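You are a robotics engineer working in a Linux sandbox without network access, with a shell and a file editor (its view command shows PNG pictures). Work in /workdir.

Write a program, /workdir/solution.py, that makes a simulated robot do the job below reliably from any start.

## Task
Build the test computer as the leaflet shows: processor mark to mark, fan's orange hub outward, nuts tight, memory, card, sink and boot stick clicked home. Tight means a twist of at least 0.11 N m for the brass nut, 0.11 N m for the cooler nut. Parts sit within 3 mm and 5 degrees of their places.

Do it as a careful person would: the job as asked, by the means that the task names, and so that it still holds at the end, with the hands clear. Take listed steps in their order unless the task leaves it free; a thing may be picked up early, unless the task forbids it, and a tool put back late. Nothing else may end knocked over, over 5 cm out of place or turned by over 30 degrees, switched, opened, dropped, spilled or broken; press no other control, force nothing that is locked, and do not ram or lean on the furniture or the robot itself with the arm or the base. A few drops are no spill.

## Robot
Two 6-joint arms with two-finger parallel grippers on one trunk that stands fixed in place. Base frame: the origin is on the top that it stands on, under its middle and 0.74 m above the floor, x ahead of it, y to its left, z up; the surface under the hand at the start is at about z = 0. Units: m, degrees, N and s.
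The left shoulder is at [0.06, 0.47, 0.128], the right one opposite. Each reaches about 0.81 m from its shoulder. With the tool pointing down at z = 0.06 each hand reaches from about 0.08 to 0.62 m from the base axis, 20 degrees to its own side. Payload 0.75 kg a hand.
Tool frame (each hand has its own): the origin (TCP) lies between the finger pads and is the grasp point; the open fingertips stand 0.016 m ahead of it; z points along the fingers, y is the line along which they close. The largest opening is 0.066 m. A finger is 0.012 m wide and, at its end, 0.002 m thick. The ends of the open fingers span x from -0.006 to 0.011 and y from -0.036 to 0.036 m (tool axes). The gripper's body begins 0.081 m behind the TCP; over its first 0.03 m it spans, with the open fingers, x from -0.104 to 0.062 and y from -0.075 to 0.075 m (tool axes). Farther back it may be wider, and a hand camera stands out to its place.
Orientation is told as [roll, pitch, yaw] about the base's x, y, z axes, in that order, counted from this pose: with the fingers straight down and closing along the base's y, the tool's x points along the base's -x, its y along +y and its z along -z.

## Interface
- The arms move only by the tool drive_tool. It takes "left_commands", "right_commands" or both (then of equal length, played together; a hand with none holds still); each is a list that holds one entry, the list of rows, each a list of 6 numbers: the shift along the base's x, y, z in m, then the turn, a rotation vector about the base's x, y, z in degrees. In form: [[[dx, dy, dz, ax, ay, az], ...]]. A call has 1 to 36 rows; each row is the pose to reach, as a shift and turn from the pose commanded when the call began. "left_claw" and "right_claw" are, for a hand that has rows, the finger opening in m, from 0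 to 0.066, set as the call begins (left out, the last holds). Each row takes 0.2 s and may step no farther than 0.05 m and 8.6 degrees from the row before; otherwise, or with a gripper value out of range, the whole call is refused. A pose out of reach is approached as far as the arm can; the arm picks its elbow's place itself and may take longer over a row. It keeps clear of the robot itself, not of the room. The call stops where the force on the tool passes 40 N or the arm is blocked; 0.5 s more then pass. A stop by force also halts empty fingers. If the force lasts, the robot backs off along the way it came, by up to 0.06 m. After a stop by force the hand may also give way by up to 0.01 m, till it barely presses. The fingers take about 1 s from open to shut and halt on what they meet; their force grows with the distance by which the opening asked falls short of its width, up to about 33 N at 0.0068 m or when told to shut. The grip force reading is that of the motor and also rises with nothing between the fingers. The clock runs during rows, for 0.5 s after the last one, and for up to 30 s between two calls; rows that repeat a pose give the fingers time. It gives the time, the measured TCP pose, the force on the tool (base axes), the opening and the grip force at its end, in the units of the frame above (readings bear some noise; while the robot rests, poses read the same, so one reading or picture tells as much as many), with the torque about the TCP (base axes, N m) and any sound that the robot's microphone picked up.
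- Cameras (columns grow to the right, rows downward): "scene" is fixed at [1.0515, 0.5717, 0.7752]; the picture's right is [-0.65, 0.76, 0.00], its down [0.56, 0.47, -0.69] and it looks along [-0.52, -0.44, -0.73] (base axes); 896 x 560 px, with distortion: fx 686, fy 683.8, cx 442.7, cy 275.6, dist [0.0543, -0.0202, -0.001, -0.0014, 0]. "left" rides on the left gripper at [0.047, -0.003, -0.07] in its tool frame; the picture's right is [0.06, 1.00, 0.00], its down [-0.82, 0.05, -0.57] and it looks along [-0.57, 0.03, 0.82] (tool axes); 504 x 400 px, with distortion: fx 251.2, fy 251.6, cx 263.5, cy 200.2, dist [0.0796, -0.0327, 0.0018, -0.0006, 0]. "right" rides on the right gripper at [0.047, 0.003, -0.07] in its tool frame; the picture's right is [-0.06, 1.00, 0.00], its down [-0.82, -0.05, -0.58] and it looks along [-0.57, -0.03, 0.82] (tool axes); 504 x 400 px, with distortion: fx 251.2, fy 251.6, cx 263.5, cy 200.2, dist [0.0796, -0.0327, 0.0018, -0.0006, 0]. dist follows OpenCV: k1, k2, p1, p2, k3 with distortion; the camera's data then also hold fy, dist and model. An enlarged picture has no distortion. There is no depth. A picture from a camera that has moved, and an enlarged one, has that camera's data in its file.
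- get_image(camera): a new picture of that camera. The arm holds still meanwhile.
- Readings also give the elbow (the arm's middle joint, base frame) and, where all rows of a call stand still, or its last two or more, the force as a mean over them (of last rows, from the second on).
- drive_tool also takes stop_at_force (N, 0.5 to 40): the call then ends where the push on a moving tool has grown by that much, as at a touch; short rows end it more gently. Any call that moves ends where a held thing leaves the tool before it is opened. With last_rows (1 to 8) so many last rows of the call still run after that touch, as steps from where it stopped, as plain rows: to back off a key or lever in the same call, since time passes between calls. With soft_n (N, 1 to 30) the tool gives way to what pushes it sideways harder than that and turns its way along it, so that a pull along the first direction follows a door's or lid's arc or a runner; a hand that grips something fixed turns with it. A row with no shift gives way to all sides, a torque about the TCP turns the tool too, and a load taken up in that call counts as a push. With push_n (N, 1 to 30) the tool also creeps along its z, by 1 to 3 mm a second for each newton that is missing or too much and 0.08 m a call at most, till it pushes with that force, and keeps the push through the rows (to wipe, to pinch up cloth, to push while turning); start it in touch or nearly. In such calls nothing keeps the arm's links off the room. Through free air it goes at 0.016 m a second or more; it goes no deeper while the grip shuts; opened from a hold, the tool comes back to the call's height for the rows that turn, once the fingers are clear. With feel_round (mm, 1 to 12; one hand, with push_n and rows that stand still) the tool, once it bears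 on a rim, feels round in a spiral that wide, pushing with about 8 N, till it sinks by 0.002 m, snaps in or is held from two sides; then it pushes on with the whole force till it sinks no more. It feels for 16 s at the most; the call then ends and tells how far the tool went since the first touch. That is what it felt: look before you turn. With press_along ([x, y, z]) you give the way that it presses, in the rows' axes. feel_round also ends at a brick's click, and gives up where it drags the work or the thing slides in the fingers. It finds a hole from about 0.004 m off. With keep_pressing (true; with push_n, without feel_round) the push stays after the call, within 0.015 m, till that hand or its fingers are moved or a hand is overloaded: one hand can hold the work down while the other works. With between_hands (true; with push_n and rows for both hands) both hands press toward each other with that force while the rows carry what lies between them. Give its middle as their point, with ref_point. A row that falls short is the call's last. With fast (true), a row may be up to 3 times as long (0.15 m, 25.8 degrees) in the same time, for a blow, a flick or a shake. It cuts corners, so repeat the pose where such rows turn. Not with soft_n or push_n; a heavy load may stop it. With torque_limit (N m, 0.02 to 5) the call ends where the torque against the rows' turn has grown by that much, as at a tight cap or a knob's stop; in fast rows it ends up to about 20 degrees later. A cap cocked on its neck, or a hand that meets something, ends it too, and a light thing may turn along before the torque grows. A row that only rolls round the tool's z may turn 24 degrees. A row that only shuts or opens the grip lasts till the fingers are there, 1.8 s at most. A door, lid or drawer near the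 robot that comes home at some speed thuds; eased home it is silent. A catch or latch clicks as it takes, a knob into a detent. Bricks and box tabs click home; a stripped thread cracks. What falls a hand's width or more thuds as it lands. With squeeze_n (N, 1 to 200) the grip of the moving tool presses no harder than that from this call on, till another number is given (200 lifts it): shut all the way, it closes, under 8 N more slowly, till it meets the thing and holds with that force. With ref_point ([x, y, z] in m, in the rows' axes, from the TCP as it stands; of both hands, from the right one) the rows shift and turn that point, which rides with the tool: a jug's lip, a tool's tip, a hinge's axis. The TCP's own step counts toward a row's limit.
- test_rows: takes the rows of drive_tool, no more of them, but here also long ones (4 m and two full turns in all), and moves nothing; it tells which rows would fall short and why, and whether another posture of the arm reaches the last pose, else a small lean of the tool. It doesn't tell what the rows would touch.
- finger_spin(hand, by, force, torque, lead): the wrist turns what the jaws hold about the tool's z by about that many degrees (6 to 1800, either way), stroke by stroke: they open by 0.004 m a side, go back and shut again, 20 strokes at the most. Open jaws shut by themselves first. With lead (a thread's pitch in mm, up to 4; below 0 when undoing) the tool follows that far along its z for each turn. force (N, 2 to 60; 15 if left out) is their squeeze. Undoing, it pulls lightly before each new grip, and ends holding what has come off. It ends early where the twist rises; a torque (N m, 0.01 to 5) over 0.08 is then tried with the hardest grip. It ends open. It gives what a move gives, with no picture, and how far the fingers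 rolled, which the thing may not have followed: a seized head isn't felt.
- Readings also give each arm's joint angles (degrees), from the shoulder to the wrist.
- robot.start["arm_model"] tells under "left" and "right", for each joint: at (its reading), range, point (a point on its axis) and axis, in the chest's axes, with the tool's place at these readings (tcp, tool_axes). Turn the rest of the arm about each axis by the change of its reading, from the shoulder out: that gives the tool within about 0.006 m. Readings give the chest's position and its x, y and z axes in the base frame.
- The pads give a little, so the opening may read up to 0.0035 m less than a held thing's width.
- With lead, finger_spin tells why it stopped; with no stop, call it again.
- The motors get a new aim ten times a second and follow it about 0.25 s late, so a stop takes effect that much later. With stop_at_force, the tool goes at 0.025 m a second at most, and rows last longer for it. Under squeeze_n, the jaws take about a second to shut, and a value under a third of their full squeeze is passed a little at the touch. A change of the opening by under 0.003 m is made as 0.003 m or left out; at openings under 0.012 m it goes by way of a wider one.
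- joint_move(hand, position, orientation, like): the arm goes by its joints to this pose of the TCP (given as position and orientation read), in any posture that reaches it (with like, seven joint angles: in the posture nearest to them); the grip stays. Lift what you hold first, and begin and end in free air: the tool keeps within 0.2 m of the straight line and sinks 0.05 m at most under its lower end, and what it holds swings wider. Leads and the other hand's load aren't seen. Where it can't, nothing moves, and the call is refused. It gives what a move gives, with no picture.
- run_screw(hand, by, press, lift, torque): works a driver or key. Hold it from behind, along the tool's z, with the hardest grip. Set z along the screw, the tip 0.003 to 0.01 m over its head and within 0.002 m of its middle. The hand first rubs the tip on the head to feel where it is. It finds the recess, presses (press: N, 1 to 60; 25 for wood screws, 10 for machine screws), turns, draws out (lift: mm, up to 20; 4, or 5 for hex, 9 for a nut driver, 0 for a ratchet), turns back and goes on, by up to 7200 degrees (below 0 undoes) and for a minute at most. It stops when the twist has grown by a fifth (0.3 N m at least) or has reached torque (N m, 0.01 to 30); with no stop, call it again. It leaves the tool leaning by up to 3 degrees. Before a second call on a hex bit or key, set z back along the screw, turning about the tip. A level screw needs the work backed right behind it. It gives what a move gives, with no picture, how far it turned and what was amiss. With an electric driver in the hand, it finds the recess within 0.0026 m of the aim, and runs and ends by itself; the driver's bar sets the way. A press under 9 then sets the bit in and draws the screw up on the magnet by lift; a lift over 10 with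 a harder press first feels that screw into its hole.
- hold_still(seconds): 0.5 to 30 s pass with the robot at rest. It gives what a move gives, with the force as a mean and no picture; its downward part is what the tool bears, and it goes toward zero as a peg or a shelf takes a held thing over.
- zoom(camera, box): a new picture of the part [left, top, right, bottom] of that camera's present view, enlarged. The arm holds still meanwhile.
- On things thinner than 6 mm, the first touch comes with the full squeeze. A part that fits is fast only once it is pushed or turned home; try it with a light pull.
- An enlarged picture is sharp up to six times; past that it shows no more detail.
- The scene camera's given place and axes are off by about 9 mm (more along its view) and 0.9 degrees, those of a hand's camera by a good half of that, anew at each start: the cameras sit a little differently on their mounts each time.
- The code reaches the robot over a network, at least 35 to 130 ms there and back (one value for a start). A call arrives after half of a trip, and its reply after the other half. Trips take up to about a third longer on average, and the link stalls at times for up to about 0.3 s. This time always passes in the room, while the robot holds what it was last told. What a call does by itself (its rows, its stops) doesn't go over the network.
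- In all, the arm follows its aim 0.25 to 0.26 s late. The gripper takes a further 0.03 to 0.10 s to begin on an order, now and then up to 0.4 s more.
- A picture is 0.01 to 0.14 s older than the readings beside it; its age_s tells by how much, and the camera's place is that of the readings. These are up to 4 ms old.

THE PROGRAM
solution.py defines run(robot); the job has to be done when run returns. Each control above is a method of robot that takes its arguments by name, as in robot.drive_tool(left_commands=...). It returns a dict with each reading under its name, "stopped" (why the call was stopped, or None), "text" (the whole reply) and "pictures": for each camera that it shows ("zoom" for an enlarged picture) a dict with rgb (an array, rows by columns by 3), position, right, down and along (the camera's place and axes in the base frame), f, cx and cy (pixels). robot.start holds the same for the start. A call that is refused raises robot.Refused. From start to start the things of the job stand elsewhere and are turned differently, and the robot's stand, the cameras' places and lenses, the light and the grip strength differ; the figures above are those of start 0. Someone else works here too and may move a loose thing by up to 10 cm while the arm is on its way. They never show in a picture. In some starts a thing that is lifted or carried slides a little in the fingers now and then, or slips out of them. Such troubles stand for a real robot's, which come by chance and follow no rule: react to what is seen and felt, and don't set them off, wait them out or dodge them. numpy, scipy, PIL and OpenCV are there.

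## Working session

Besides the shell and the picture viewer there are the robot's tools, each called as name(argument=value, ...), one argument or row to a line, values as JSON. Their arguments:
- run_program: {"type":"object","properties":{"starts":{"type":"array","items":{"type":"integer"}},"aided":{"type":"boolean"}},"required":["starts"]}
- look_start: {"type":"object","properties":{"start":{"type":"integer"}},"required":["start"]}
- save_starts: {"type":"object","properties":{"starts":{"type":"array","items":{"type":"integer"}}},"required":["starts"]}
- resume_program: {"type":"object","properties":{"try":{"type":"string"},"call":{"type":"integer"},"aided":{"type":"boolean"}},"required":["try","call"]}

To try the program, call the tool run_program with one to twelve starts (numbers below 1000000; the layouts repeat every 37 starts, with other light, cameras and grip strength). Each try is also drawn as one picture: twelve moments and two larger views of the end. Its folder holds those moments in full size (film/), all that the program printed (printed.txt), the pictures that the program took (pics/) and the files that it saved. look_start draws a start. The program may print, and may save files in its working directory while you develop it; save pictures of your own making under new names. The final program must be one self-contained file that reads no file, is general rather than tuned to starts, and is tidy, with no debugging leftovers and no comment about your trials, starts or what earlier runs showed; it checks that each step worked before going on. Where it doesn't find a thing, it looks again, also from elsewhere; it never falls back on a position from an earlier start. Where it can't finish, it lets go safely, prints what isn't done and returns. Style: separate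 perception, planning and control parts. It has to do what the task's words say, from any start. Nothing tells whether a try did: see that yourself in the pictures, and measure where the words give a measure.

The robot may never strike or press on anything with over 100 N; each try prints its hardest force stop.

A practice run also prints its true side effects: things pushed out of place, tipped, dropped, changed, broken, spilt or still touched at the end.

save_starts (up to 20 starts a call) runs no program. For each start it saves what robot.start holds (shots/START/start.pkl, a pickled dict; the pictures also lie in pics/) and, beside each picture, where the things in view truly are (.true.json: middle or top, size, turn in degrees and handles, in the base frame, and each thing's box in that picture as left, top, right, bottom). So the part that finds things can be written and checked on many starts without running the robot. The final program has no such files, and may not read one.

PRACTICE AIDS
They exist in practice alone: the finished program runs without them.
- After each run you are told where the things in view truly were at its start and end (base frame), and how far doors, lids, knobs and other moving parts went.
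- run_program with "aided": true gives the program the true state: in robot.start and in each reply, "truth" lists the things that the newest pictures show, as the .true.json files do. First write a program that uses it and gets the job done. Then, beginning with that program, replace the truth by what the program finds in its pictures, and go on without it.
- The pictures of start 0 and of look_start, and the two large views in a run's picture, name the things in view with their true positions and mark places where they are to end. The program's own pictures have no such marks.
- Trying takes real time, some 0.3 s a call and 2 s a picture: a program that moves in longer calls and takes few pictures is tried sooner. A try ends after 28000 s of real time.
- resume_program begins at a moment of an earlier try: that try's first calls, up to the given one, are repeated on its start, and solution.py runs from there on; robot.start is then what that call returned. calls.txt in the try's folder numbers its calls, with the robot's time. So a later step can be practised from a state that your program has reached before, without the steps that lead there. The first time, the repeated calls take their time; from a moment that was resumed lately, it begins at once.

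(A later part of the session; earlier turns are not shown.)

```bash
cd /workdir; cat src/i_skills.py
```

```text
# ======================================================================================
# Control: finding, taking, passing, setting in, pressing and screwing
# ======================================================================================

GRIPPED = spread((0.7, 0.4, 0.7), (1.2, 2.0, 1.2))
SLIPPED = spread((0.4, 0.1, 0.4), (0.3, 1.0, 0.3))
SLID = spread((4, 0.3, 4), (1, 7, 1))
SWUNG = spread((10, 0.3, 10), (1, 22, 1))
LET_GO = spread(0.8, 1.2)
SEATED = spread((0.4, 0.4, 0.15), (0.15, 0.15, 0.4))
THREAD_PITCH = 0.7 * MM
TIGHT_TWIST = 0.08
BENCH_HALVES = [box((-300, 215), ys, (0, 60), None).corners * MM for ys in ((150, 540), (-520, -150), (-180, 180))]
LOOKOUTS = np.array([(x, y, 0) for x in (-230, -90, 40, 150) for y in range(-480, 481, 160) if x > -200 or abs(y) > 300]) * MM


class Missing(Trouble):
    """A part isn't where it was thought to be."""


def weights_for(kind, height=1.0):
    """How much the shifts and turns of a part matter as it is set in."""
    half = (kind.shape.high - kind.shape.low) / 2
    tilts = np.maximum(0.5 * half[1::-1], 0.036 + 0.6 * kind.mouth * MM)
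    return np.r_[1, 1, height, tilts, 0.008 if len(kind.alike) > 4 else np.clip(half[:2].max(), 0.022, 0.075)]


def clearance(part, seat):
    """How high a part stands above its seat, at the highest corner of its foot."""
    corners = part.shape.corners
    foot = [part.kind.middle] if len(part.kind.alike) > 4 else corners[corners[:, 2] < part.kind.middle[2]]
    return (carry(part.pose, np.array(foot)) - carry(seat.pose, np.array(foot)))[:, 2].max()


def held_end(hand, part):
    """A short shift toward the end by which a long part is held. It takes the far end off the rim of its slot."""
    way = (carry(hand.tool, PAD) - part.middle) * [1, 1, 0]
    return 1.5 * MM * unit(way) * (part.kind.clicks and np.linalg.norm(way) > 0.025)


class Skills:
    def __init__(self, robot, world, eyes):
        self.world, self.eyes, self.estimate = world, eyes, world.estimate
        self.hands = {arm: Hand(robot, world, arm) for arm in world.arms.values()}

    @property
    def clock(self):
        return max(hand.reply["t"] for hand in self.hands.values())

    def rest(self, arm):
        if np.linalg.norm(arm.tool.pose[:3, 3] - rest_pose(arm)[:3, 3]) > 0.03:
            self.hands[arm].travel(rest_pose(arm))

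    def use(self, arm):
        """An arm's hand, once the other arm has made room."""
        self.rest(self.world.other(arm))
        return self.hands[arm]

    def withdraw(self):
        """Lift the hands off whatever they were at."""
        for hand in self.hands.values():
            with suppress(Trouble):
                if hand.tool[2, 3] < 0.17:
                    hand.slide(raised(0.02)(hand.tool))
                hand.get_clear(0, 12 * MM)

    def holds(self, part):
        arm = self.world.holder(part)
        return arm is not None and self.hands[arm].held_width is not None

    def look_at(self, point, distance, bearing=None, arms=None):
        """Bring a free hand's camera to bear on a point. Tells the hand's name, or None if none gets there."""
        free = [arm for arm in arms or self.hands if self.hands[arm].held_width is None]
        for arm in sorted(free, key=lambda arm: np.linalg.norm(arm.shoulder.pose[:3, 3] - point)):
            tool = lookout(self.world, arm, point, distance, bearing)
            if tool is not None:
                self.use(arm).travel(tool, WIDEST)
                return arm.name
        return None

    def views(self, near, reach):
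        """Views of the bench within reach of a point: first the scene camera's, then the hands', the nearest first."""
        def nearest(points):
            return sorted(points, key=lambda point: np.linalg.norm(np.reshape(point, (-1, 3)).mean(axis=0) - near))

        for arm in self.hands:
            self.rest(arm)
        local = reach < 0.3
        for corners in [near + reach * box((-1, 1), (-1, 1), (0, 0.3), None).corners] if local else nearest(BENCH_HALVES):
            yield "scene", self.eyes.view("scene", corners)
        around = [near + 0.06 * way for way in (0 * X, X, -X, Y, -Y)]
        for point in around if local else nearest(LOOKOUTS):
            camera = self.look_at(point, 0.27)
            if camera:
                yield camera, self.eyes.view(camera)

    def examine(self, part):
        """Look at a part from several sides to learn just how it lies. Tells whether it is really there."""
        sights = [self.eyes.sight_of("scene", part)]
        for side in (1, -1):
            camera = self.look_at(part.middle, 0.14 + 1.2 * part.kind.size, unit(0.2 * X + 0.5 * side * Y - Z))
            if camera:
                sights.insert(0, self.eyes.sight_of(camera, part))
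        return self.eyes.locate(part, sights)

    def search(self, part, rounds):
        """Find a part in rounds of (reach from its last place, whether it may have fallen), and others on the way."""
        near, last, ruled_out = part.middle * [1, 1, 0], part.pose, []
        for reach, fallen in rounds:
            for camera, view in self.views(near, reach):
                self.eyes.measure(view, self.world.table, self.eyes.fixtures(), effort=2)
                sought = [part] if fallen else [each for each in self.world.unknown if each.kind.stands or each is part]
                self.eyes.spot(camera, view, sought, near, reach, fallen, ruled_out)
                if part.known and (not fallen or self.examine(part)):
                    return
                if part.known:
                    ruled_out.append(part.middle)
                    part.known, part.local = False, last
        raise Missing(f"the {part.name} isn't found")

    def orient(self, part):
        """Settle by its colours which way round a part lies whose outline doesn't tell."""
        if self.eyes.tell_apart("scene", part):
            return
        slant = 0.8 if part.shape.high[2] > 0.05 else 0.1
        for side, distance in ((1, 0.19), (-1, 0.19), (1, 0.25), (-1, 0.25)):
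            camera = self.look_at(part.middle, distance, unit(side * slant * part.pose[:3, 1] - 0.6 * Z))
            if camera and self.eyes.tell_apart(camera, part):
                return
        print(f"It isn't clear which way round the {part.name} lies.")

    def in_hand(self, part, doubt):
        """A covariance given at the pads and in the tool's axes, as one of a held part's errors."""
        tool = inverse(part.local)
        return restated(doubt, tool[:3, :3], carry(tool, PAD))

    def tool_for(self, part, place):
        return place @ inverse(part.local)

    def grip(self, hand, part, stance):
        """Shut the fingers on a part. They centre it and square it."""
        before, opening = hand.arm.opening, hand.shut()
        note("grip", part.name, opening / MM, stance.width / MM, hand.reply[hand.name + "_grip_force"])
        if not max(stance.width - 4 * MM, MM) < opening < stance.width + 4 * MM:
            hand.open(before)
            hand.slide(backed(hand.tool, 0.03) if self.world.holder(part) else raised(0.03)(hand.tool))
            raise Missing(f"the fingers missed the {part.name}")
        off = inverse(hand.tool) @ part.pose @ stance.grasp
        step = np.r_[carry(off, PAD) - PAD, rotvec(off)] * [1, 0, 1, 0, 1, 0]
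        self.estimate.attach(part, hand.arm.tool, motion(step, PAD) @ inverse(stance.grasp), spread(0, 0))
        self.estimate.loosen(part, self.in_hand(part, GRIPPED))
        hand.load, hand.held_width, part.moved = part.kind.weight, min(opening, stance.width), True

    def check_held(self, hand, part):
        """See how a part sits in the hand, even if it has slid or swung. One that the fingers hide counts as unmoved."""
        before = part.local
        for camera, slack, effort in ((hand.name, SLIPPED, 2), (hand.name, SLID, 3), ("scene", SLID, 3),
                                      (hand.name, SWUNG, 8), ("scene", SWUNG, 8)):
            if slack is SWUNG:
                hand.shut()
            if self.eyes.inspect(camera, part, None, self.in_hand(part, slack), effort=effort, least=0.45 + 0.007 * effort)[1]:
                if gap(PAD[None], [(part.shape, part.local)], 0.01) < 6 * MM or part.kind is CONTACT_FRAME:
                    return
                self.estimate.attach(part, part.parent, before, spread(0, 0))
                self.estimate.loosen(part, self.in_hand(part, GRIPPED))
        note("UNSEEN in hand", part.name)

    def has_slid(self, part, stance):
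        """Whether a part sits in the hand so far from the planned grasp that the plan no longer holds."""
        move, turn = difference(stance.grasp @ shift(PAD), inverse(part.local) @ shift(PAD))
        return np.linalg.norm(move) > 3.5 * MM or np.linalg.norm(turn) > 7 * DEG

    def straddle(self, hand, part, stance, opening):
        """Bring the open fingers round a part from above. Tips that are to end close over the ground feel for it."""
        grasp, top = inverse(part.pose) @ stance.tool, carry(part.pose, part.shape.corners)[:, 2].max()
        rise = min(max(top - carry(stance.tool, PAD)[2], 0), 0.025) + 8 * MM
        hand.travel(raised(rise + 13 * MM)(stance.tool), opening)
        for attempt in range(3):
            if not any(self.eyes.confirm(camera, part) for camera in (hand.name, "scene")):
                raise Missing(f"the {part.name} isn't where it was")
            target = part.pose @ grasp
            tips = carry(target, np.r_[TIP + Y * opening / 2, TIP - Y * opening / 2])
            grounded = gap(tips - 1.7 * MM * Z, self.world.bodies([part]), MM) < 0
            hand.settle(raised(rise)(target), 1.2 * MM, weights=EVEN * [1, 1, 0.4, 1, 1, 1])
            hand.nudge(raised(MM * (1 + grounded))(target), wary=True)
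            if hand.miss(target)[2] > -5.5 * MM:
                left = hand.settle(raised(MM * grounded)(target), 0.6 * MM, carry(target, PAD), tries=3, wary=True)
                if grounded:
                    hand.nudge(raised(-MM)(target), push=-1.5 * Z)
                note("at grasp", left / MM, grounded, hand.miss(target)[:3] / MM, hand.force)
                if hand.miss(target)[2] > -(2.2 + 0.5 * attempt) * MM:
                    return
            note("BLOCKED", hand.miss(target)[:3] / MM, hand.force)
            hand.nudge(raised(rise + 10 * MM)(target))
        raise Missing(f"the fingers don't get round the {part.name}")

    def take(self, part, stance):
        hand = self.use(stance.arm)
        stance.arm.tried.append(stance.tool)
        self.straddle(hand, part, stance, roomy_opening(self.world, part, stance))
        part.haunts.append(part.pose)
        perched = part.kind.screws and self.world.table.shape.top_near(part.middle[:2]) > (TRAY_FLOOR + 2) * MM
        self.grip(hand, part, stance)
        if perched:
            for tool in plan_wiggle(self.world, hand.arm, part):
                hand.slide(tool, free=False)
                note("wiggle", hand.miss(tool) / np.repeat([MM, DEG], 3), hand.force, hand.reply[hand.name + "_torque"], hand.arm.opening / MM)
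        hand.slide(raised(0.03)(hand.tool))
        self.check_held(hand, part)
        note("taken", hand.force, hand.arm.opening / MM, dd(inverse(stance.grasp), part.local))

    def stand_up(self, part):
        """Turn a part that lies on its broad side onto a narrow one, from where the fingers can take it."""
        swing = (plan_rearing if part.kind is CARD else plan_tipping)(self.world, part)
        note("SWING", swing.arm.name, swing.cost, dd(at(), swing.before), dd(at(), swing.after), swing.tools[0][:3, 2], swing.tools[-1][:3, 2])
        hand, start = self.use(swing.arm), inverse(swing.before) @ swing.tools[0]
        if part.kind is CARD:
            self.straddle(hand, part, Stance(swing.arm, start, 0, swing.before, 0), opened(0, 8 * MM))
            hand.shut()
        else:
            hand.travel(raised(0.03)(swing.tools[0]), 0)
            if not self.eyes.confirm(hand.name, part):
                raise Missing(f"the {part.name} isn't where it was")
            hand.settle(part.pose @ start, 0.8 * MM, wary=True)
        change = part.pose @ inverse(swing.before)
        tools, after = change @ swing.tools, change @ swing.after
        part.haunts += [part.pose, after]
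        hand.follow(hand.arm.joints_for(tools[1:])[0], longest=10 * MM, shortest=5 * MM, free=False)
        hand.nudge(tools[-1], push=-Z)
        note("swung", hand.miss(tools[-1])[:3] / MM, hand.force, hand.arm.opening / MM)
        self.estimate.attach(part, self.world.table, after, ASTRAY)
        self.part_with(hand, part, opened(0, 12 * MM) if part.kind is CARD else 0)
        if not self.examine(part):
            raise Missing(f"the {part.name} doesn't stand")

    def pass_over(self, part, giving, taking):
        """One hand holds a part out and the other takes it."""
        giver, taker = self.use(giving.arm), self.hands[taking.arm]
        giver.travel(self.tool_for(part, giving.place))
        self.check_held(giver, part)
        taker.travel(backed(part.pose @ taking.grasp, 0.04), opened(taking.width, TAKING))
        for distance in (0.02, 0.0):
            self.eyes.inspect(taker.name, part, None, effort=2)
            target = backed(part.pose @ taking.grasp, distance)
            left = taker.settle(target, 0.8 * MM, carry(target, PAD), tries=4)
            note("meet", left / MM, taker.force, giver.force)
        self.grip(taker, part, taking)
        giver.open(opened(giving.width, LEAVING))
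        giver.slide(backed(giver.tool, 0.05))
        self.check_held(taker, part)
        note("passed", dd(inverse(taking.grasp), part.local))

    def offset(self, part, seat):
        """How far a part's foot is from its seat."""
        return part.pose[:3, 3] - seat.pose[:3, 3]

    def sight(self, hand, part, seat, cameras=2, slack=SLIPPED):
        """Look from the hand and from the scene camera how a held part stands to its seat."""
        self.estimate.loosen(self.world.frame, JOSTLED)
        self.estimate.loosen(part, self.in_hand(part, slack))
        seen = np.array([self.eyes.inspect(camera, part, seat.base, places=[seat.pose], effort=1 if slack is SLIPPED else 3)
                         for camera in (hand.name, "scene")[:cameras]])
        if not seen[:, 1].any():
            self.check_held(hand, part)
        note("sight", seen.ravel() * 1, dd(seat.pose, part.pose))
        return seen[:, 0].any()

    def lower(self, hand, part, seat, height, force, aside=np.zeros(3), sideways=0.0):
        """Go down to a height above the seat, or press with a force on what is met before. Tells the offset reached."""
        target = self.tool_for(part, shift(aside + Z * height) @ seat.pose)
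        focus = carry(part.pose, np.array(part.kind.focus) * MM)
        hand.nudge(target, focus, weights_for(part.kind), unit(aside) * sideways - Z * force)
        note("lower", height / MM, force, aside[:2] / MM, sideways, dd(seat.pose, part.pose), hand.force)
        return self.offset(part, seat)

    def hover(self, hand, part, seat, height, aside=np.zeros(3), tolerance=0.5 * MM):
        place = shift(aside + Z * height) @ seat.pose
        focus = carry(place, np.array(part.kind.focus) * MM)
        return hand.settle(self.tool_for(part, place), tolerance, focus, weights_for(part.kind, 0.3), 3)

    def part_with(self, hand, part, opening):
        """Open the fingers and lift them clear of a part."""
        hand.open(opening)
        above = carry(part.pose, part.shape.corners)[:, 2].max() - carry(hand.tool, TIP)[:, 2].min()
        hand.slide(raised(np.clip(above + 0.012, 0.028, 0.05))(hand.tool))

    def let_go(self, hand, part, base, width):
        stance = Stance(hand.arm, inverse(part.local), width, part.pose, 0)
        self.estimate.attach(part, base, inverse(base.pose) @ part.pose, LET_GO)
        self.part_with(hand, part, roomy_opening(self.world, part, stance))

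    def set_down(self, part, stance, base, height=14 * MM):
        """Leave a held part on something for a while."""
        hand, seat = self.use(stance.arm), Seat(base, inverse(base.pose) @ stance.place)
        hand.travel(self.tool_for(part, raised(height)(seat.pose)))
        self.sight(hand, part, seat, 1)
        self.hover(hand, part, seat, height - 11 * MM, tolerance=MM)
        part.haunts.append(seat.pose)
        for _ in range(3):
            if self.lower(hand, part, seat, -0.5 * MM, 1.5)[2] < 1.5 * MM:
                break
        self.let_go(hand, part, base, stance.width)
        if seat.local[2, 2] > 0.99:
            self.estimate.attach(part, base, upright(part.local, seat.local), LET_GO)

    def park(self, part, stance):
        world = self.world
        base = world.board if world.board.parent is world.frame else world.frame
        self.set_down(part, stance, world.table if abs(stance.place[1, 3]) > TRAY_Y[0] * MM else base)

    def put_aside(self, part):
        """Put a held part back into its holder, or lay it on the bare table."""
        self.set_down(part, plan_aside(self.world, part), self.world.table, 0.035)

    def rub(self, hand, part, seat, reach, slack):
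        """Press a part lightly on its seat and push it this way and that. Tells whether it gets into the seat's mouth:
        if it sinks, rests low, or is held from all sides."""
        mouth, snug = part.kind.mouth * MM, part.kind.snug * MM
        offset, spots = self.offset(part, seat), []
        first = offset[2]
        for turn in (0, 180, 90, 270, 45, 225, 135, 315):
            way = rot(Z * turn * DEG) @ seat.pose[:3, 0]
            for sideways in (1.0, 2.5):
                offset = self.lower(hand, part, seat, offset[2] - 1.5 * MM, 3, reach * way, sideways)
                depth = (mouth - offset[2] + slack) / (mouth - snug)
                if np.linalg.norm(offset[:2]) > 4 * MM:
                    return False
                if offset[2] < mouth - 3.5 * MM or depth > 0.3 and first - offset[2] > 0.6 * (mouth - snug):
                    return np.linalg.norm(offset[:2]) < 2.8 * MM
                if depth > 0.58 or offset @ way > 0.7 * reach:
                    break
            spots.append(offset[:2])
            if len(spots) >= 4 and depth > (0.35 if np.ptp(spots[-4:], axis=0).max() < 0.9 * reach else 0.58):
                return True
        return False

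    def enter(self, hand, part, seat):
        """Feel a held part into the mouth of its seat, with a fresh look before each new try."""
        mouth = part.kind.mouth * MM
        for attempt in range(5):
            if attempt:
                hand.nudge(self.tool_for(part, raised(mouth + 4 * MM)(seat.pose)))
                self.estimate.loosen(self.world.frame, 16 * JOSTLED)
                self.sight(hand, part, seat, slack=SLID if attempt % 2 == 0 else 4 * SLIPPED)
            left = self.hover(hand, part, seat, mouth + 2 * MM)
            note("enter", attempt, left / MM)
            offset = self.lower(hand, part, seat, max(mouth - 5 * MM, -MM), 2)
            if offset[2] < mouth - 3.5 * MM and np.linalg.norm(offset[:2]) < 2.5 * MM:
                return
            if self.rub(hand, part, seat, (1.3 + 0.35 * attempt) * MM, 0.2 * attempt * MM):
                return
        raise Trouble(f"the {part.name} doesn't go into its place")

    def approach(self, hand, part, seat):
        """Bring a held part close over its seat, and see how the two stand to each other."""
        mouth, aside = part.kind.mouth * MM, seat.pose[:3, :3] @ part.kind.aside * MM
        for _ in range(3):
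            hand.travel(self.tool_for(part, shift(aside + Z * (mouth + 14 * MM)) @ seat.pose))
            if self.sight(hand, part, seat):
                self.hover(hand, part, seat, mouth + 4 * MM, aside / 3, MM)
                self.sight(hand, part, seat)
                return
            self.eyes.find_frame()
        raise Trouble(f"the place for the {part.name} isn't seen")

    def set_in(self, part, seat, stance):
        """Put a held part into its seat and let go of it. Tells whether it clicked."""
        hand, kind = self.use(stance.arm), part.kind
        bottom = max(kind.let_go, kind.snug) * MM
        stance.arm.tried.append(stance.tool)
        self.approach(hand, part, seat)
        part.haunts.append(raised(kind.snug * MM)(seat.pose))
        hand.heard = ""
        for attempt in range(3):
            self.enter(hand, part, seat)
            for force in (2, 3, 5):
                if self.offset(part, seat)[2] > bottom + 4 * MM:
                    self.lower(hand, part, seat, bottom + 2 * MM, force)
            for force in (0,) if kind.let_go else (4, 6):
                if self.lower(hand, part, seat, bottom - 0.5 * MM, force, held_end(hand, part), 2)[2] < bottom + MM:
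                    break
            clicked = kind.clicks and self.push_home(hand, part.pose[:3, 3])
            height = self.offset(part, seat)[2]
            if kind.clicks and not clicked:
                hand.ease()
                self.sight(hand, part, seat, slack=SLID)
                height = clearance(part, seat) + max(np.linalg.norm(self.offset(part, seat)[:2]) - 2 * MM, 0)
            if clicked or height < bottom + (1.2 + 0.7 * attempt + 0.5 * kind.let_go) * MM:
                self.let_go(hand, part, seat.base, stance.width)
                return clicked
            note("STUCK", dd(seat.pose, part.pose))
            hand.nudge(self.tool_for(part, raised((kind.mouth + 4) * MM)(seat.pose)))
            self.sight(hand, part, seat, slack=SLID)
        raise Trouble(f"the {part.name} sticks in its place")

    def review(self, camera, part, seat, height):
        """Look how a part sits that has been let go, and tell whether it is in its seat, at a height above it."""
        expected = raised(height)(seat.local)
        self.estimate.attach(part, seat.base, expected, restated(spread(1.2, 1.8), np.eye(3), part.kind.middle))
        self.estimate.loosen(self.world.frame, JOSTLED)
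        seen = [self.eyes.inspect(name, part, seat.base, effort=2)[1] for name in (camera, "scene")]
        if not any(seen) and not self.eyes.confirm(camera, part, ASTRAY):
            raise Missing(f"the {part.name} isn't seen in its place")
        most = min(0.65 * (part.kind.mouth * MM - height) + 0.3 * MM, 3.5 * MM)
        sits = np.linalg.norm(self.offset(part, seat)[:2]) < 2.8 * MM and clearance(part, seat) - height < most
        note("REVIEW", part.name, seen, sits, height / MM, clearance(part, seat) / MM, dd(seat.pose, part.pose))
        return sits

    def note_seated(self, part, seat, height=0.0):
        """From now on take a part to sit squarely in its seat, within the seat's play."""
        play = np.clip(part.local[:3, 3] - seat.local[:3, 3], -0.5 * MM, 0.5 * MM) * [1, 1, 0]
        self.estimate.attach(part, seat.base, shift(play + Z * height) @ seat.local, SEATED)

    def push_home(self, hand, point, most=48):
        """Push straight down ever harder until a click is heard, or the hand sinks because something slides."""
        start = hand.tool
        for force in range(8, most + 1, 4):
            if hand.heard_click or start[2, 3] - hand.tool[2, 3] > 7 * MM:
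                break
            hand.nudge(raised(hand.tool[2, 3] - start[2, 3] - MM)(start), point, push=-Z * force)
            note("push", force, dd(start, hand.tool), hand.force)
        return hand.heard_click

    def press(self, part, stance, most=48):
        """Press on a part with the tips of the shut fingers. Tells whether it clicked."""
        hand = self.use(stance.arm)
        hand.travel(raised(14 * MM)(stance.tool), 0)
        self.eyes.confirm(hand.name, part)
        target = part.pose @ stance.grasp
        hand.settle(raised(2.5 * MM)(target), 0.6 * MM)
        hand.heard = ""
        hand.nudge(raised(-MM)(target), push=-3 * Z)
        clicked = self.push_home(hand, carry(hand.tool, PAD), most)
        hand.ease()
        hand.slide(raised(0.025)(hand.tool))
        return clicked

    def screw(self, nut, seat, stance, angle):
        """Run a nut down its stud stroke by stroke, and go on until the hardest grip slips on it."""
        hand, turned = self.use(stance.arm), inverse(seat.pose) @ stance.place
        first, feed = self.offset(nut, seat)[2], THREAD_PITCH * angle / (360 * DEG)
        last = max(3, int(np.ceil(200 * DEG / angle)))

        def place(height):
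            self.estimate.attach(nut, seat.base, raised(max(height, 0))(seat.local @ turned), SEATED)

        place(0)
        opening = roomy_opening(self.world, nut, replace(stance, place=nut.pose), self.arc(nut, stance, angle))
        opening = min(opening, opened(stance.width, 4 * MM))
        place(first)
        stance.arm.tried.append(stance.tool)
        self.straddle(hand, nut, replace(stance, place=nut.pose), opening)
        twists, tight, free = [], False, hand.free_twist
        for height in np.arange(first - feed, -3.5 * THREAD_PITCH, -feed):
            place(height + feed)
            self.swivel(hand, raised(-0.7 * MM)(self.arc(nut, stance, angle)), 0, 1, 2 * (height < THREAD_PITCH))
            twists.append(hand.twist)
            if hand.arm.opening < stance.width - 4 * MM:
                break
            if first > 2 * THREAD_PITCH:
                free = np.median(twists[:max(int(0.7 * first / feed), 2)])
            note("stroke", height / MM, twists[-1], hand.force, hand.arm.opening / MM)
            tight = height < -0.4 * THREAD_PITCH and np.median(twists[-last:]) - free > TIGHT_TWIST
            place(height)
            if tight:
                break
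            self.swivel(hand, self.arc(nut, stance, angle)[::-1], opening, 2)
            if len(twists) % (2 * last) == 0 and self.eyes.confirm(hand.name, nut, SEATED):
                note("NUT", height / MM, dd(seat.pose, nut.pose))
        hand.free_twist = free
        self.part_with(hand, nut, opening)
        note("TWIST", tight, free, opening / MM, np.array(twists[-2 * last:]) - free)
        return tight

    def arc(self, nut, stance, angle):
        tools = [nut.pose @ pose(rot(-Z * turn)) @ stance.grasp for turn in np.linspace(0, angle, int(angle / (7 * DEG)) + 2)]
        return np.array(tools)

    def swivel(self, hand, tools, claw, before, after=0):
        """Set the fingers and go along an arc round a nut, the faster the less the hand leans."""
        stride = STRIDE * np.clip(2.6 - np.arccos(-tools[0, 2, 2]) / (22 * DEG), 1.25, 2.6)
        hand.follow(hand.arm.joints_for(tools)[0], claw, stride, stride, False, before, after)

    def drag_frame(self, stance, move):
        """Pull the frame over the table by one of its standoffs."""
        hand, frame = self.use(stance.arm), self.world.frame
        hand.travel(raised(0.025)(stance.tool), opened(stance.width, 2 * TAKING))
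        self.eyes.measure(self.eyes.view(hand.name), frame, slack=JOSTLED)
        target = frame.pose @ stance.grasp
        hand.settle(target, MM)
        hand.shut()
        start = hand.tool[:3, 3]
        hand.haul(shift(move) @ hand.tool)
        frame.local, frame.moved = shift((hand.tool[:3, 3] - start) * [1, 1, 0]) @ frame.local, True
        hand.open(opened(stance.width, 2 * TAKING))
        hand.slide(raised(0.04)(hand.tool))
        self.estimate.loosen(frame, restated(spread((2, 2, 0.05), (0.02, 0.02, 2)), np.eye(3), carry(stance.grasp, PAD)))
        for camera in ("scene", hand.name):
            self.eyes.measure(self.eyes.view(camera, carry(frame.pose, frame.shape.corners)), frame, effort=3)
        note("frame", dd(at(), frame.local))
```

```bash
cd /workdir; cat src/h_control.py src/j_job.py
```

```text
# ======================================================================================
# Control: moving the soft, sticky joints to where they are wanted
# ======================================================================================

SAG = np.radians([0, -0.115, -0.115, -0.8, -0.7, 0])
DEAD_BAND = np.radians([0.28, 0.33, 0.52, 0.15, 0.13, 0.3])
DEAD_BAND_PER_LOAD = np.radians([0, 0.035, 0, 0, 0, 0])
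STIFFNESS = np.array([100, 310, 350, 70, 80, 14])
ROW_SCATTER = spread(1.0, 0.12)
JOINT_SCATTER = np.radians([0.04, 0.04, 0.06, 0.1, 0.1, 0.1])
JOINT_SETS = np.array(list(product((False, True), repeat=6)))[1:]
MOST_ROWS, LONGEST_ROW, WIDEST_TURN, STRIDE = 36, 0.049, 8.4 * DEG, 0.044
EVEN = np.array([1, 1, 1, 0.03, 0.03, 0.03])


class Dropped(Trouble):
    """The fingers have lost what they held."""


class Refusal(Trouble):
    """The robot hasn't taken an order."""


class Hand:
    """Drives one arm. It aims each joint past its goal by the joint's sag and friction, which it learns as it goes."""

    def __init__(self, robot, world, arm):
        self.robot, self.world, self.arm, self.name = robot, world, arm, arm.name
        self.learnt = np.zeros((6, 2))
        self.unsure = np.tile(np.diag(np.radians([0.15, 0.1]) ** 2), (6, 1, 1))
        self.reply, self.heard, self.free_twist = robot.start, "", 0.08
        self.load, self.held_width, self.pushing = 0.0, None, False
        self._lose_track()

    @property
    def tool(self):
        return self.arm.tool.pose

    @property
    def force(self):
        return self.world.stand.pose[:3, :3] @ self.reply[self.name + "_force"]

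    @property
    def twist(self):
        """The torque on the tool about the vertical."""
        return self.reply[self.name + "_torque"][2]

    @property
    def heard_click(self):
        return "snap" in self.heard or "click" in self.heard

    def lead(self, joints, heading):
        """How far the motors must aim past the joints to keep them there, or to move them on in the heading."""
        now = posture(joints)
        weight = now.gravity()
        band = DEAD_BAND + DEAD_BAND_PER_LOAD * np.abs(weight) + self.learnt[:, 1]
        return SAG * weight + self.load * now.jacobian(now.tool[:3, 3])[2] / STIFFNESS + self.learnt[:, 0] + heading * band

    def _learn(self, aim, heading, drift, scatter):
        self.unsure += np.diag([drift, 0.015 * DEG]) ** 2
        miss = aim - self.arm.joints - self.lead(self.arm.joints, heading)
        for joint in np.flatnonzero((heading != 0) & (np.abs(miss) < 0.9 * DEG)):
            row = np.array([1, heading[joint]])
            cross = self.unsure[joint] @ row
            gain = cross / (row @ cross + scatter[joint] ** 2)
            self.learnt[joint] += gain * miss[joint]
            self.unsure[joint] -= np.outer(gain, cross)

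    def _row_scatter(self):
        now = posture(self.arm.joints)
        back = np.linalg.pinv(now.jacobian(now.tool[:3, 3]))
        return np.sqrt(np.diag(back @ ROW_SCATTER @ back.T))

    def _pose_for(self, aim):
        return self.arm.nominal @ posture(aim).tool

    def _at_ease(self):
        """The commanded pose under which the arm stays where it is and presses on nothing."""
        return self._pose_for(self.arm.joints + self.lead(self.arm.joints, 0))

    def _lose_track(self):
        """After a call that moved the commanded pose by itself, guess it from the readings."""
        self.command, self.exact = self._at_ease(), False

    def _call(self, name, **arguments):
        try:
            self.reply = getattr(self.robot, name)(**arguments)
        except self.robot.Refused as refusal:
            raise Refusal(str(refusal)) from refusal
        self.heard += "".join(text for text in self.reply["text"].splitlines() if text.startswith("heard"))
        for arm in self.world.arms.values():
            arm.read(self.reply)
        done = not self.reply["stopped"] and "out of reach" not in self.reply["text"]
        if not done:
            self._lose_track()
        if self.held_width is not None:
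            if self.arm.opening < self.held_width - max(1.2 * MM, 0.3 * self.held_width):
                self.load, self.held_width = 0.0, None
                raise Dropped(f"it slipped out of the {self.name} hand")
            if "left the tool" in self.reply["text"]:
                self.shut()
                raise Trouble(f"it came loose in the {self.name} hand")
        return done

    def _jump(self, command):
        """Set the commanded pose outright, which is more exact than rows. Tells whether the robot took the order."""
        angles = Rotation.from_matrix(command[:3, :3] @ DOWN).as_euler("xyz", degrees=True)
        before = self.command, self.exact
        self.command, self.exact = command, True
        try:
            self._call("joint_move", hand=self.name, position=command[:3, 3].tolist(), orientation=angles.tolist(),
                       like=list(self.reply[self.name + "_joint angles"]))
        except Refusal as refusal:
            note("REFUSED", str(refusal))
            self.command, self.exact = before
            return False
        return True

    def play(self, commands, claw=None, **options):
        """Run through commanded poses, a row for each. Tells whether all of them were run."""
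        rows, scale = [self.command], 3 if options.get("fast") else 1
        for command in commands:
            start = rows[-1]
            move, turn = difference(start, command)
            count = int(max(np.linalg.norm(move) / LONGEST_ROW, np.linalg.norm(turn) / WIDEST_TURN) / scale) + 1
            rows += [between(start, command, (index + 1) / count) for index in range(count)]
        if claw is not None:
            overrun = MM if 0 < claw < self.arm.opening - 3 * MM else 0
            options[self.name + "_claw"] = float(np.clip(claw + overrun, 0, WIDEST))
        for first in range(1, len(rows), MOST_ROWS):
            batch = rows[first:first + MOST_ROWS]
            steps = [np.r_[move, turn / DEG].tolist() for move, turn in (difference(self.command, row) for row in batch)]
            before, self.command = self.command, batch[-1]
            try:
                if not self._call("drive_tool", **{self.name + "_commands": [steps]}, **options):
                    return False
            except Refusal:
                self.command = before
                raise
        return True

    def follow(self, waypoints, claw=None, longest=STRIDE, shortest=8 * MM, free=True, before=0, after=0):
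        """Go along a path in joint space that begins where the arm is, with some still rows before and after."""
        expected, commands, self.pushing = self.arm.joints, [self._at_ease()] * before, False
        for joints in paced([self.arm.joints] + list(waypoints), longest, shortest)[0]:
            heading = np.sign(joints - expected) * (np.abs(joints - expected) > 0.06 * DEG)
            expected = np.where(heading != 0, joints, expected)
            aim = expected + self.lead(expected, heading)
            commands.append(self._pose_for(aim))
        done = self.play(commands + commands[-1:] * after, claw, fast=bool(longest > LONGEST_ROW))
        if done and free and self.exact:
            self._learn(aim, heading, 0.1 * DEG, self._row_scatter())
        return done

    def slide(self, target, claw=None, **options):
        """Move the tool along a straight line."""
        return self.follow(line(self.arm, self.tool, target), claw, **options)

    def get_clear(self, opening, room=8 * MM):
        """Draw back until the hand has some room round it, also with its fingers at another opening."""
        waypoints = way_out(self.world, self.arm, max(opening, self.arm.opening), room)
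        if waypoints:
            self.follow(waypoints)

    def travel(self, target, claw=None):
        """Bring the tool to a pose by a free way. The fingers move only where they have room for it."""
        if claw is not None and abs(claw - self.arm.opening) < 1.5 * MM:
            claw = None
        if claw is not None:
            router = Router(self.world, self.arm, max(self.arm.opening, claw))
            if min(router.room(self.arm.joints), router.room(self.arm.joints_for(target)[0])) < 8 * MM:
                self.get_clear(claw)
                self.play([self.command], claw)
                claw = None
        for lowest in (0, 0.25, 0.39):
            router = Router(self.world, self.arm, max(self.arm.opening, claw or 0))
            done = self.follow(router.way(self.arm.joints, self.arm.joints_for(target)[0], lowest), claw)
            if not self.exact:
                self._jump(self._at_ease())
            if done or np.linalg.norm(self.miss(target) * EVEN) < 8 * MM:
                return
        raise Trouble(f"the {self.name} arm is blocked")

    def miss(self, target, focus=None):
        """The shift at focus and the turn that are left to the target."""
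        focus = self.tool[:3, 3] if focus is None else focus
        change = target @ inverse(self.tool)
        return np.r_[carry(change, focus) - focus, rotvec(change)]

    def nudge(self, target, focus=None, weights=EVEN, push=None, wary=False):
        """A short step toward the target with as few joints as will do, since each joint that moves adds scatter.
        With push, a force at focus, the motors lean on as far as it takes to exert it there.
        A wary step may land on something, so nothing is learnt from it if it ends too high."""
        focus = self.tool[:3, 3] if focus is None else focus
        effect = self.arm.linkage.effect(focus)
        weighted, wanted = effect * weights[:, None], self.miss(target, focus) * weights
        whole = self.arm.joints_for(target)[0] - self.arm.joints
        if 0.5 * DEG < np.abs(whole).max() < 25 * DEG and np.linalg.norm(wanted) > 4 * MM:
            wanted = weighted @ whole
        columns = weighted[None] * JOINT_SETS[:, None]
        steps = np.linalg.solve(columns.transpose(0, 2, 1) @ columns + 0.004 ** 2 * np.eye(6),
                                (wanted @ columns)[..., None])[..., 0]
        costs = ((steps @ weighted.T - wanted) ** 2).sum(axis=1) + JOINT_SETS @ ((weighted * JOINT_SCATTER) ** 2).sum(axis=0)
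        step = steps[(costs + 0.01 ** 2 * (steps ** 2).sum(axis=1)).argmin()]
        strain = np.zeros(6) if push is None else effect[:3].T @ push / STIFFNESS
        aim = self.arm.joints + step + strain + self.lead(self.arm.joints + step, np.sign(step))
        self.pushing = push is not None
        exact = self._jump(self._pose_for(aim))
        if not exact:
            self.play([self._pose_for(aim)])
        if self.exact and push is None and not (wary and self.miss(target, focus)[2] < -2 * MM):
            self._learn(aim, np.sign(step), 0.02 * DEG, JOINT_SCATTER if exact else self._row_scatter())

    def settle(self, target, tolerance, focus=None, weights=EVEN, tries=5, wary=False):
        """Nudge until the readings show the tool near enough to the target; tells the miss that is left."""
        for attempt in range(tries + 1):
            left = np.linalg.norm(self.miss(target, focus) * weights)
            if left < tolerance * (1 + 0.15 * attempt) or attempt == tries:
                return left
            self.nudge(target, focus, weights, wary=wary)

    def haul(self, target, tries=24):
        """Drag what the fingers hold over the table in short steps, pulling harder whenever it sticks."""
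        pull = 6.0
        for _ in range(tries):
            miss, before = self.miss(target)[:3] * [1, 1, 0], self.tool[:3, 3]
            if np.linalg.norm(miss) < 4 * MM or pull > 30:
                return
            step = unit(miss) * min(np.linalg.norm(miss), 8 * MM)
            self.nudge(shift(step - miss) @ target, push=unit(miss) * pull)
            share = (self.tool[:3, 3] - before) @ step / (step @ step)
            pull += 2 * (share < 0.3) - 1.5 * (share > 1.2)
            note("haul", pull, self.miss(target)[:3] / MM, self.force)

    def ease(self):
        """Stop pushing, so that the hand doesn't lunge once it is free."""
        if self.pushing and not self._jump(self._at_ease()):
            self.play([self._at_ease()])
        self.pushing = False

    def shut(self):
        """Close the fingers and tell how far apart they stay."""
        self.ease()
        self.play([self._at_ease()], 0)
        return self.arm.opening

    def open(self, opening):
        self.pushing |= self.load > 0.5
        self.load, self.held_width = 0.0, None
        self.ease()
        self.play([self._at_ease()], opening)
# ======================================================================================
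# The job, step by step as the leaflet shows it
# ======================================================================================

ATTEMPTS, PATIENCE = 8, 1000
NEARBY, STANDING, ANYWHERE = (0.17, True), (2.0, False), (2.0, True)


@dataclass(eq=False)
class Step:
    """A seat and the parts of which any one may go into it."""
    title: str
    parts: list
    seat: Seat


def leaflet_steps(world):
    frame, board = world.frame, world.board
    return ([Step("main board", [board], Seat(frame, at(0, -42, 25.6)))]
            + [Step("brass nut on the board", world.brass_nuts, Seat(frame, at(*spot, 25.6))) for spot in BOARD_STUDS]
            + [Step("coin cell", [world.coin], Seat(board, at(83, -5, 1.7))),
               Step("chipset sink", [world.sink], Seat(board, at(79, 45, 1.5))),
               Step("processor", [world.processor], Seat(board, at(20, 0, 2.75))),
               Step("contact frame", [world.contact_frame], Seat(board, at(20, 0, 0))),
               Step("tower cooler", [world.cooler], Seat(board, at(20, 0, 7.4)))]
            + [Step("cooler nut", world.cooler_nuts, Seat(board, at(*spot, 18.4))) for spot in COOLER_STUDS]
            + [Step("fan", [world.fan], Seat(world.cooler, at(0, -33, 27)))]
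            + [Step("memory stick", [stick], Seat(board, at(*MEMORY_SLOTS[slot], 2.7))) for stick, slot in zip(world.memory, (2, 0))]
            + [Step("video card", [world.card], Seat(board, at(-80, 20, 2.8))),
               Step("brass nut on the post", world.brass_nuts, Seat(frame, at(*POST, 139.6))),
               Step("boot stick", [world.boot_stick], Seat(board, at(83, -45.5, 3.7)))]
            + [Step("slim drive", [drive], Seat(frame, at(*bay, 16.3))) for drive, bay in zip(world.drives, BAYS)])


class Job:
    def __init__(self, robot, start):
        self.robot, self.world = robot, World(start)
        self.eyes = Eyes(robot, self.world, start)
        self.skills = Skills(robot, self.world, self.eyes)
        self.steps = leaflet_steps(self.world)
        self.estimate = self.world.estimate
        self.seated, self.done, self.oriented, self.pressed = {}, [], set(), []

    def calibrate(self):
        """Find the trays from the scene camera, then learn each arm's errors from its own camera's views of them."""
        world, eyes, skills = self.world, self.eyes, self.skills
        views = (eyes.view("scene") if attempt else eyes.plain["scene"] for attempt in range(4))
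        if not any(eyes.measure(view, world.table, eyes.fixtures(), effort=4 + 6 * attempt) for attempt, view in enumerate(views)):
            raise Trouble("the trays aren't seen")
        for arm in world.arms.values():
            eyes.measure_fingers(eyes.plain[arm.name], arm, 2)
        for arm in world.arms.values():
            skills.rest(arm)
        for corners in BENCH_HALVES[:2]:
            eyes.measure(eyes.view("scene", corners), world.table, eyes.fixtures())
        for part in world.parts:
            if part.kind.size > 0.05:
                part.known = eyes.inspect("scene", part, None, World.RESTING, least=0.52)[1]
        for arm in world.arms.values():
            for x, y, distance in ((0.05, 0.33, 0.3), (0.08, 0.2, 0.24)):
                point = np.array([x, y * arm.side, 0])
                if skills.look_at(point, distance, arms=[arm]):
                    view = eyes.view(arm.name)
                    eyes.measure_fingers(view, arm)
                    eyes.measure(view, world.table, eyes.fixtures(), effort=3)
                    eyes.spot(arm.name, view, [part for part in world.unknown if part.kind.stands], point, 0.25)

    def survey(self):
        """Find the parts that aren't in their holders, and pull the frame within easy reach."""
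        world, skills = self.world, self.skills
        self.calibrate()
        for part in world.unknown:
            try:
                part.known or skills.search(part, [STANDING] if part.kind.stands else [NEARBY, ANYWHERE])
            except Missing as missing:
                print(missing)
        note("SURVEY", [(part.name, dd(at(), part.pose)) for part in world.parts if part.moved or not part.known])
        drag = plan_drag(world)
        if drag:
            skills.drag_frame(*drag)

    def lose(self, part):
        """Forget where a part is, but for a hint at where to look first."""
        part.haunts.append(part.pose)
        self.estimate.attach(part, self.world.table, part.pose, ASTRAY)
        self.seated.pop(part, None)
        self.oriented.discard(part)
        part.known = False

    def choose(self, step):
        """Of the parts that fit a seat, the one that is easiest to take."""
        def cost(part):
            try:
                return plan_pick(self.world, part).cost + 20 * (1 - part.pose[2, 2]) if part.known else 1000
            except Trouble:
                return 500

        spare = [part for part in step.parts if part not in self.seated]
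        return spare[0] if len(spare) == 1 else min(spare, key=cost)

    def orient(self, part):
        if len(part.kind.twins) > 1 and part not in self.oriented and not lies_flat(part):
            self.skills.orient(part)
            self.oriented.add(part)

    def bring(self, part, seat):
        """Carry a part to its seat, by way of the other hand or of a place to stand if need be. Tells the last stance."""
        world, skills = self.world, self.skills
        for _ in range(10):
            if not world.holder(part) and lies_flat(part):
                skills.stand_up(part)
                self.oriented.discard(part)
                continue
            self.orient(part)
            try:
                route = plan_route(world, part, seat)
            except NoRoute:
                if world.holder(part):
                    skills.put_aside(part)
                    raise
                skills.take(part, plan_pick(world, part))
                continue
            note("ROUTE", part.name, [(s.arm.name[0], round(s.cost), round(np.degrees(np.arccos(-s.tool[2, 2]))) if s.place is not None else 0) for s in route.stances], route.in_air)
            stances = route.stances
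            if not world.holder(part):
                skills.take(part, stances[0])
                if skills.has_slid(part, stances[0]):
                    continue
            if len(stances) == 2:
                return stances[1]
            if not route.in_air:
                skills.park(part, stances[1])
                continue
            skills.pass_over(part, stances[1], stances[2])
            if len(stances) == 4 and not skills.has_slid(part, stances[3]):
                return stances[3]
        raise Trouble(f"the {part.name} doesn't get nearer to its place")

    def nearest_seat(self, part, seat):
        """Of the ways in which a part may sit in a seat, the one nearest to how it lies."""
        turn = max(part.kind.alike, key=lambda turn: np.trace(inverse(seat.pose @ turn) @ part.pose))
        return Seat(seat.base, seat.local @ turn)

    def lies_in(self, part, seat):
        move, turn = difference(self.nearest_seat(part, seat).pose, part.pose)
        return np.linalg.norm(move[:2]) < 2 * MM and move[2] < 0.4 * (part.kind.mouth + 1.5 * part.kind.snug) * MM and (
            np.linalg.norm(turn[:2] if part.kind.screws else turn) < (10 if part.kind is COIN else 4) * DEG)

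    def place(self, part, seat):
        """Put a part into its seat and click it home if it is of that kind."""
        world, skills, kind = self.world, self.skills, part.kind
        height = kind.snug * MM
        self.orient(part)
        if not world.holder(part) and self.lies_in(part, seat):
            seat, clicked, sits = self.nearest_seat(part, seat), False, True
            height = np.clip(skills.offset(part, seat)[2] + MM, 0, height) if kind.screws else height
            self.estimate.attach(part, seat.base, raised(height)(seat.local), LET_GO)
        else:
            stance = self.bring(part, seat)
            seat = Seat(seat.base, inverse(seat.base.pose) @ stance.place)
            clicked = skills.set_in(part, seat, stance)
            sits = clicked or skills.review(stance.arm.name, part, seat, height)
        near = np.linalg.norm(skills.offset(part, seat)) < height + 4 * MM
        if not clicked and not kind.screws and sits == kind.clicks and near:
            stance = plan_press(world, part)
            clicked = skills.press(part, stance, 56 if sits else 8)
            sits = clicked or skills.review(stance.arm.name, part, seat, height)
            self.pressed.append(part)
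        silent = kind.clicks and self.pressed.count(part) > 1 and clearance(part, seat) < 0.5 * height + 0.5 * MM
        if not sits or kind.clicks and not clicked and not silent:
            raise Trouble(f"the {part.name} isn't home")
        skills.note_seated(part, seat, height * kind.screws)
        self.seated[part] = seat
        self.forget_tries()

    def forget_tries(self):
        for arm in self.world.arms.values():
            arm.tried.clear()

    def tighten(self, nut):
        """Turn a nut until it is felt to be tight and seen to be down."""
        skills, seat = self.skills, self.seated[nut]
        for attempt in range(3):
            stance, angle = plan_stroke(self.world, nut, seat)
            note("STROKE", stance.arm.name, angle / DEG, np.degrees(np.arccos(-stance.tool[2, 2])))
            tight = skills.screw(nut, seat, stance, angle)
            skills.review(stance.arm.name, nut, seat, 0)
            offset = skills.offset(nut, seat)
            if np.linalg.norm(offset[:2]) > 3 * MM or offset[2] > nut.kind.mouth * MM - MM:
                raise Missing(f"the {nut.name} isn't on its stud")
            down = offset[2] < (1.0 + 0.4 * tight) * MM
            skills.note_seated(nut, seat, 0 if down else offset[2])
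            if down and (tight or attempt):
                return
        raise Trouble(f"the {nut.name} doesn't come tight")

    def carry_out(self, step):
        """Do one step, and try again from how things then stand whenever it goes wrong."""
        self.forget_tries()
        part, deadline = self.choose(step), self.skills.clock + PATIENCE
        for _ in range(ATTEMPTS):
            if self.skills.clock > deadline:
                break
            try:
                if not part.known:
                    self.skills.search(part, [NEARBY, ANYWHERE] if part.haunts else [STANDING, ANYWHERE])
                if part not in self.seated:
                    self.place(part, step.seat)
                if part.kind.screws:
                    self.tighten(part)
                self.done.append(step)
                return
            except Exception as trouble:
                print(f"{step.title}: {trouble}")
                note("TROUBLE", repr(trouble), "" if isinstance(trouble, Trouble) else __import__("traceback").format_exc())
                self.skills.withdraw()
                if not self.skills.holds(part) and (part not in self.seated or isinstance(trouble, Missing)):
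                    self.lose(part)
                    self.eyes.find_frame()
        raise Trouble(f"giving up on the {step.title}")

    def finish(self):
        """Put down what is still held, take the hands away and tell what isn't done."""
        for arm in self.world.arms.values():
            try:
                for part in filter(self.skills.holds, self.world.family(arm.tool)):
                    self.skills.put_aside(part)
                self.skills.rest(arm)
            except Exception as trouble:
                print(trouble)
        left = [step.title for step in self.steps if step not in self.done]
        print("Not done: " + ", ".join(left) if left else "The test computer is built.")

    def run(self):
        try:
            self.survey()
            for step in self.steps:
                self.carry_out(step)
        except Exception as trouble:
            print(trouble)
        finally:
            self.finish()


def run(robot):
    Job(robot, first_look(robot)).run()
```

```bash
cd /workdir; awk '/===== 12/{f=1} f' runs/018_start228/log.txt | grep -v '#' | tail -62 | cut -c1-170 | tr -s ' '
```

```text
[302 423] sight [1 1 1 1] [ 0.1 0.2 9.1 -0.1 -0.5 -0. ]
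[305 426] enter 0 1.39
[306 427] lower -0.5 2 [0. 0.] 0.0 [-0.3 2. 1.8 0. -0.3 0.3] [-0.68 0.6 5.4 ]
[307 428] lower 0.27 3 [1.3 0.02] 1.0 [-0.3 1.7 1.6 -0.2 -0.2 0.5] [-6.01 -4.38 3.42]
[308 429] lower 0.1 3 [-1.3 -0.02] 1.0 [-1.6 0.3 0.7 -0.4 -0. -0.1] [6.03 4.87 4.38]
[309 430] lower 0.2 4 [-1.5 -0.03] 2 [-1.7 -0.1 0.4 -0.4 0.1 -0.2] [-1. -3.2 3.5]
[310 431] push 8 [ 0.8 -0.5 -3. -0.3 0.2 0.1] [-0.38 -0.1 5.3 ]
[311 432] push 12 [ 0.4 0. -3.6 -0.4 0.3 -0.1] [-1.68 -2.5 9.7 ]
[312 432] push 16 [ 0.1 0.2 -4. -0.5 0.4 0.2] [-3.27 -3.19 15.61]
[313 433] push 20 [ 0.1 0.2 -3.9 -0.6 0.5 -0.1] [-2.56 -3.5 18.01]
[314 434] push 24 [ 0.2 0.3 -4. -0.6 0.5 -0.1] [-1.44 -1.6 22.7 ]
[315 435] push 28 [ 0.3 0.3 -4. -0.5 0.8 -0.2] [-2.16 -4.1 20.51]
[316 436] push 32 [ 0.1 0.1 -4.3 -0.7 1.2 0.1] [-2.04 -3. 24.01]
[317 436] push 36 [ 0.2 0. -4.4 -0.5 1.5 -0.2] [-2.23 -4.7 30.01]
[318 437] push 40 [ 0.1 -0.2 -4.3 -0.3 1.8 -0.5] [ 0.07 -1.81 25.8 ]
[319 438] push 44 [ 0.1 -0.3 -4.4 -0.2 1.9 -0.4] [ 1.59 0.88 30.4 ]
[320 439] push 48 [ 0.5 -0.4 -4.6 -0.1 2.1 -0.4] [ 3.01 2.48 33.59]
[323 440] sight [1 1 1 1] [ 2. 0.2 3. -0.4 -2.5 -0. ]
[323 440] STUCK [ 2. 0.2 3. -0.4 -2.5 -0. ]
[326 443] sight [1 1 1 1] [ 0.3 0.5 9.8 0.1 -0.2 -0. ]
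[327 446] enter 0 0.52
[328 446] lower -0.5 2 [0. 0.] 0.0 [ 1.1 0.9 5. -0. 0. -0. ] [-2.38 -2.79 9.61]
[329 447] lower 3.51 3 [1.3 0.02] 1.0 [ 1. 1. 5. 0. 0.2 -0.1] [-5.59 -3.18 6.42]
[330 448] lower 3.54 3 [-1.3 -0.02] 1.0 [-0.8 0.2 5.2 -0. 0.1 0.1] [9.43 6.96 0.57]
[331 449] lower 3.75 3 [-1.3 -0.02] 2.5 [-0.7 0.3 5.1 0. 0.2 0.2] [-0.8 -3.5 3.5]
[332 450] lower 3.63 3 [-0.02 1.3 ] 1.0 [-0.6 0.6 5. 0.2 0.3 0.1] [-4. -5.69 7.01]
[333 451] lower 3.47 3 [-0.02 1.3 ] 2.5 [-0.5 0.8 5. 0.2 0.3 0.1] [-6.71 -7.97 5.72]
[334 452] lower 3.47 3 [ 0.02 -1.3 ] 1.0 [-0.6 0.4 5.1 -0.1 0.2 -0. ] [-4.2 -3.08 4.11]
[335 452] lower 3.62 3 [ 0.02 -1.3 ] 2.5 [-0.6 0.3 5.1 -0.1 0.2 -0. ] [-4.48 -0.38 6.71]
[336 453] lower 3.58 3 [0.91 0.93] 1.0 [-0.4 0.4 5. -0.1 0.2 -0. ] [-6.31 -5.68 5.22]
[337 454] lower 3.52 3 [0.91 0.93] 2.5 [ 0.3 0.9 4.9 0. 0.1 -0. ] [-8.2 -5.87 6.22]
[338 455] lower 3.44 3 [-0.91 -0.93] 1.0 [-0.5 0.3 5. -0.3 0.4 -0.1] [-1.9 -1.69 3.21]
[339 456] lower 3.46 3 [-0.91 -0.93] 2.5 [-0.5 0.3 4.9 -0.4 0.5 -0.1] [5.53 6.18 2.59]
[340 457] lower 3.41 3 [-0.93 0.91] 1.0 [-0.5 0.3 4.9 -0.4 0.5 -0.1] [-0.59 -2.8 5.9 ]
[341 457] lower 3.42 3 [-0.93 0.91] 2.5 [-0.4 0.5 4.9 -0.4 0.4 -0. ] [-0.1 -3.3 4.2]
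[342 458] lower 3.36 3 [ 0.93 -0.91] 1.0 [-0.4 0.4 5. -0.4 0.4 -0. ] [0.93 5.3 4.1 ]
[343 459] lower 3.47 3 [ 0.93 -0.91] 2.5 [ 0.1 0.3 5. -0.3 0.4 0.1] [2.04 6.19 5.3 ]
[346 460] sight [1 1 1 1] [-0.3 -0.1 7.9 -0.3 -1.1 0.3]
[348 463] enter 1 0.51
[349 464] lower -0.5 2 [0. 0.] 0.0 [ 0.5 0.5 5.8 0.2 -0.3 0. ] [-6.9 -5.47 7.82]
[350 465] lower 4.35 3 [1.65 0.03] 1.0 [ 3.2 0.2 5. 0.3 -0.5 0.1] [-1.78 1.11 3.61]
[351 466] lower 3.54 3 [-1.65 -0.03] 1.0 [ 2. 0.1 4.4 0.3 -0.1 0.1] [ 5.5 1.68 -3.02]
[352 467] lower 2.88 3 [-1.65 -0.03] 2.5 [ 2. -0.1 4.2 0.1 -0. -0. ] [ 1.39 -2.81 1.29]
[353 468] lower 2.71 3 [-0.03 1.65] 1.0 [ 1.7 0.6 3.4 0.1 0. -0. ] [-0.51 -3.6 2.9 ]
[354 468] lower 0.2 4 [-1.5 -0.03] 2 [ 1.8 0.2 2.6 0. -0. 0.1] [8.34 4.87 5.48]
[355 469] lower 0.2 6 [-1.5 -0.03] 2 [ 1.8 0.3 2.6 0.1 -0.1 0.1] [10.24 6.86 4.47]
[356 470] push 8 [-0. -0.2 -0.1 0. -0. 0. ] [-3.59 -3.49 8.41]
[357 471] push 12 [ 0.2 -0. -0.3 -0.1 0. 0.1] [-0.46 -0.1 13.2 ]
[358 472] push 16 [-0.5 0.2 -1.5 -0.2 0.4 0.2] [-4.07 -3.49 14.31]
[359 472] push 20 [-0.5 0.4 -1.4 -0.3 0.5 0. ] [-4.16 -3.19 18.21]
[360 473] push 24 [-0.5 0.4 -1.5 -0.4 0.6 -0.1] [-4.05 -3.99 20.41]
[361 474] push 28 [-0.4 0.4 -1.5 -0.4 0.6 -0.2] [-1.74 -2.3 23.4 ]
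[362 475] push 32 [-0.4 0.4 -1.6 -0.4 0.7 -0.2] [-2.73 -2.3 27.21]
[363 476] push 36 [-0.4 0.3 -1.7 -0.4 0.8 -0.1] [-1.71 -0.9 29.8 ]
[364 477] push 40 [-0.4 0.2 -1.7 -0.3 0.9 -0.2] [-0.41 -1.41 32. ]
[365 477] push 44 [-0.4 0.2 -1.8 -0.2 1. -0.3] [-0.59 -0.01 35.2 ]
[366 478] push 48 [-0.4 0.1 -1.9 -0.1 1.2 -0.4] [-1. -2.11 37.5 ]
[369 479] sight [1 1 1 1] [ 2.9 0.4 3.6 -0.4 -2.7 -0.1]
[369 479] STUCK [ 2.9 0.4 3.6 -0.4 -2.7 -0.1]
[370 482] TIME UP
time up
[370 482] RSS 349 cpu 83.11
```

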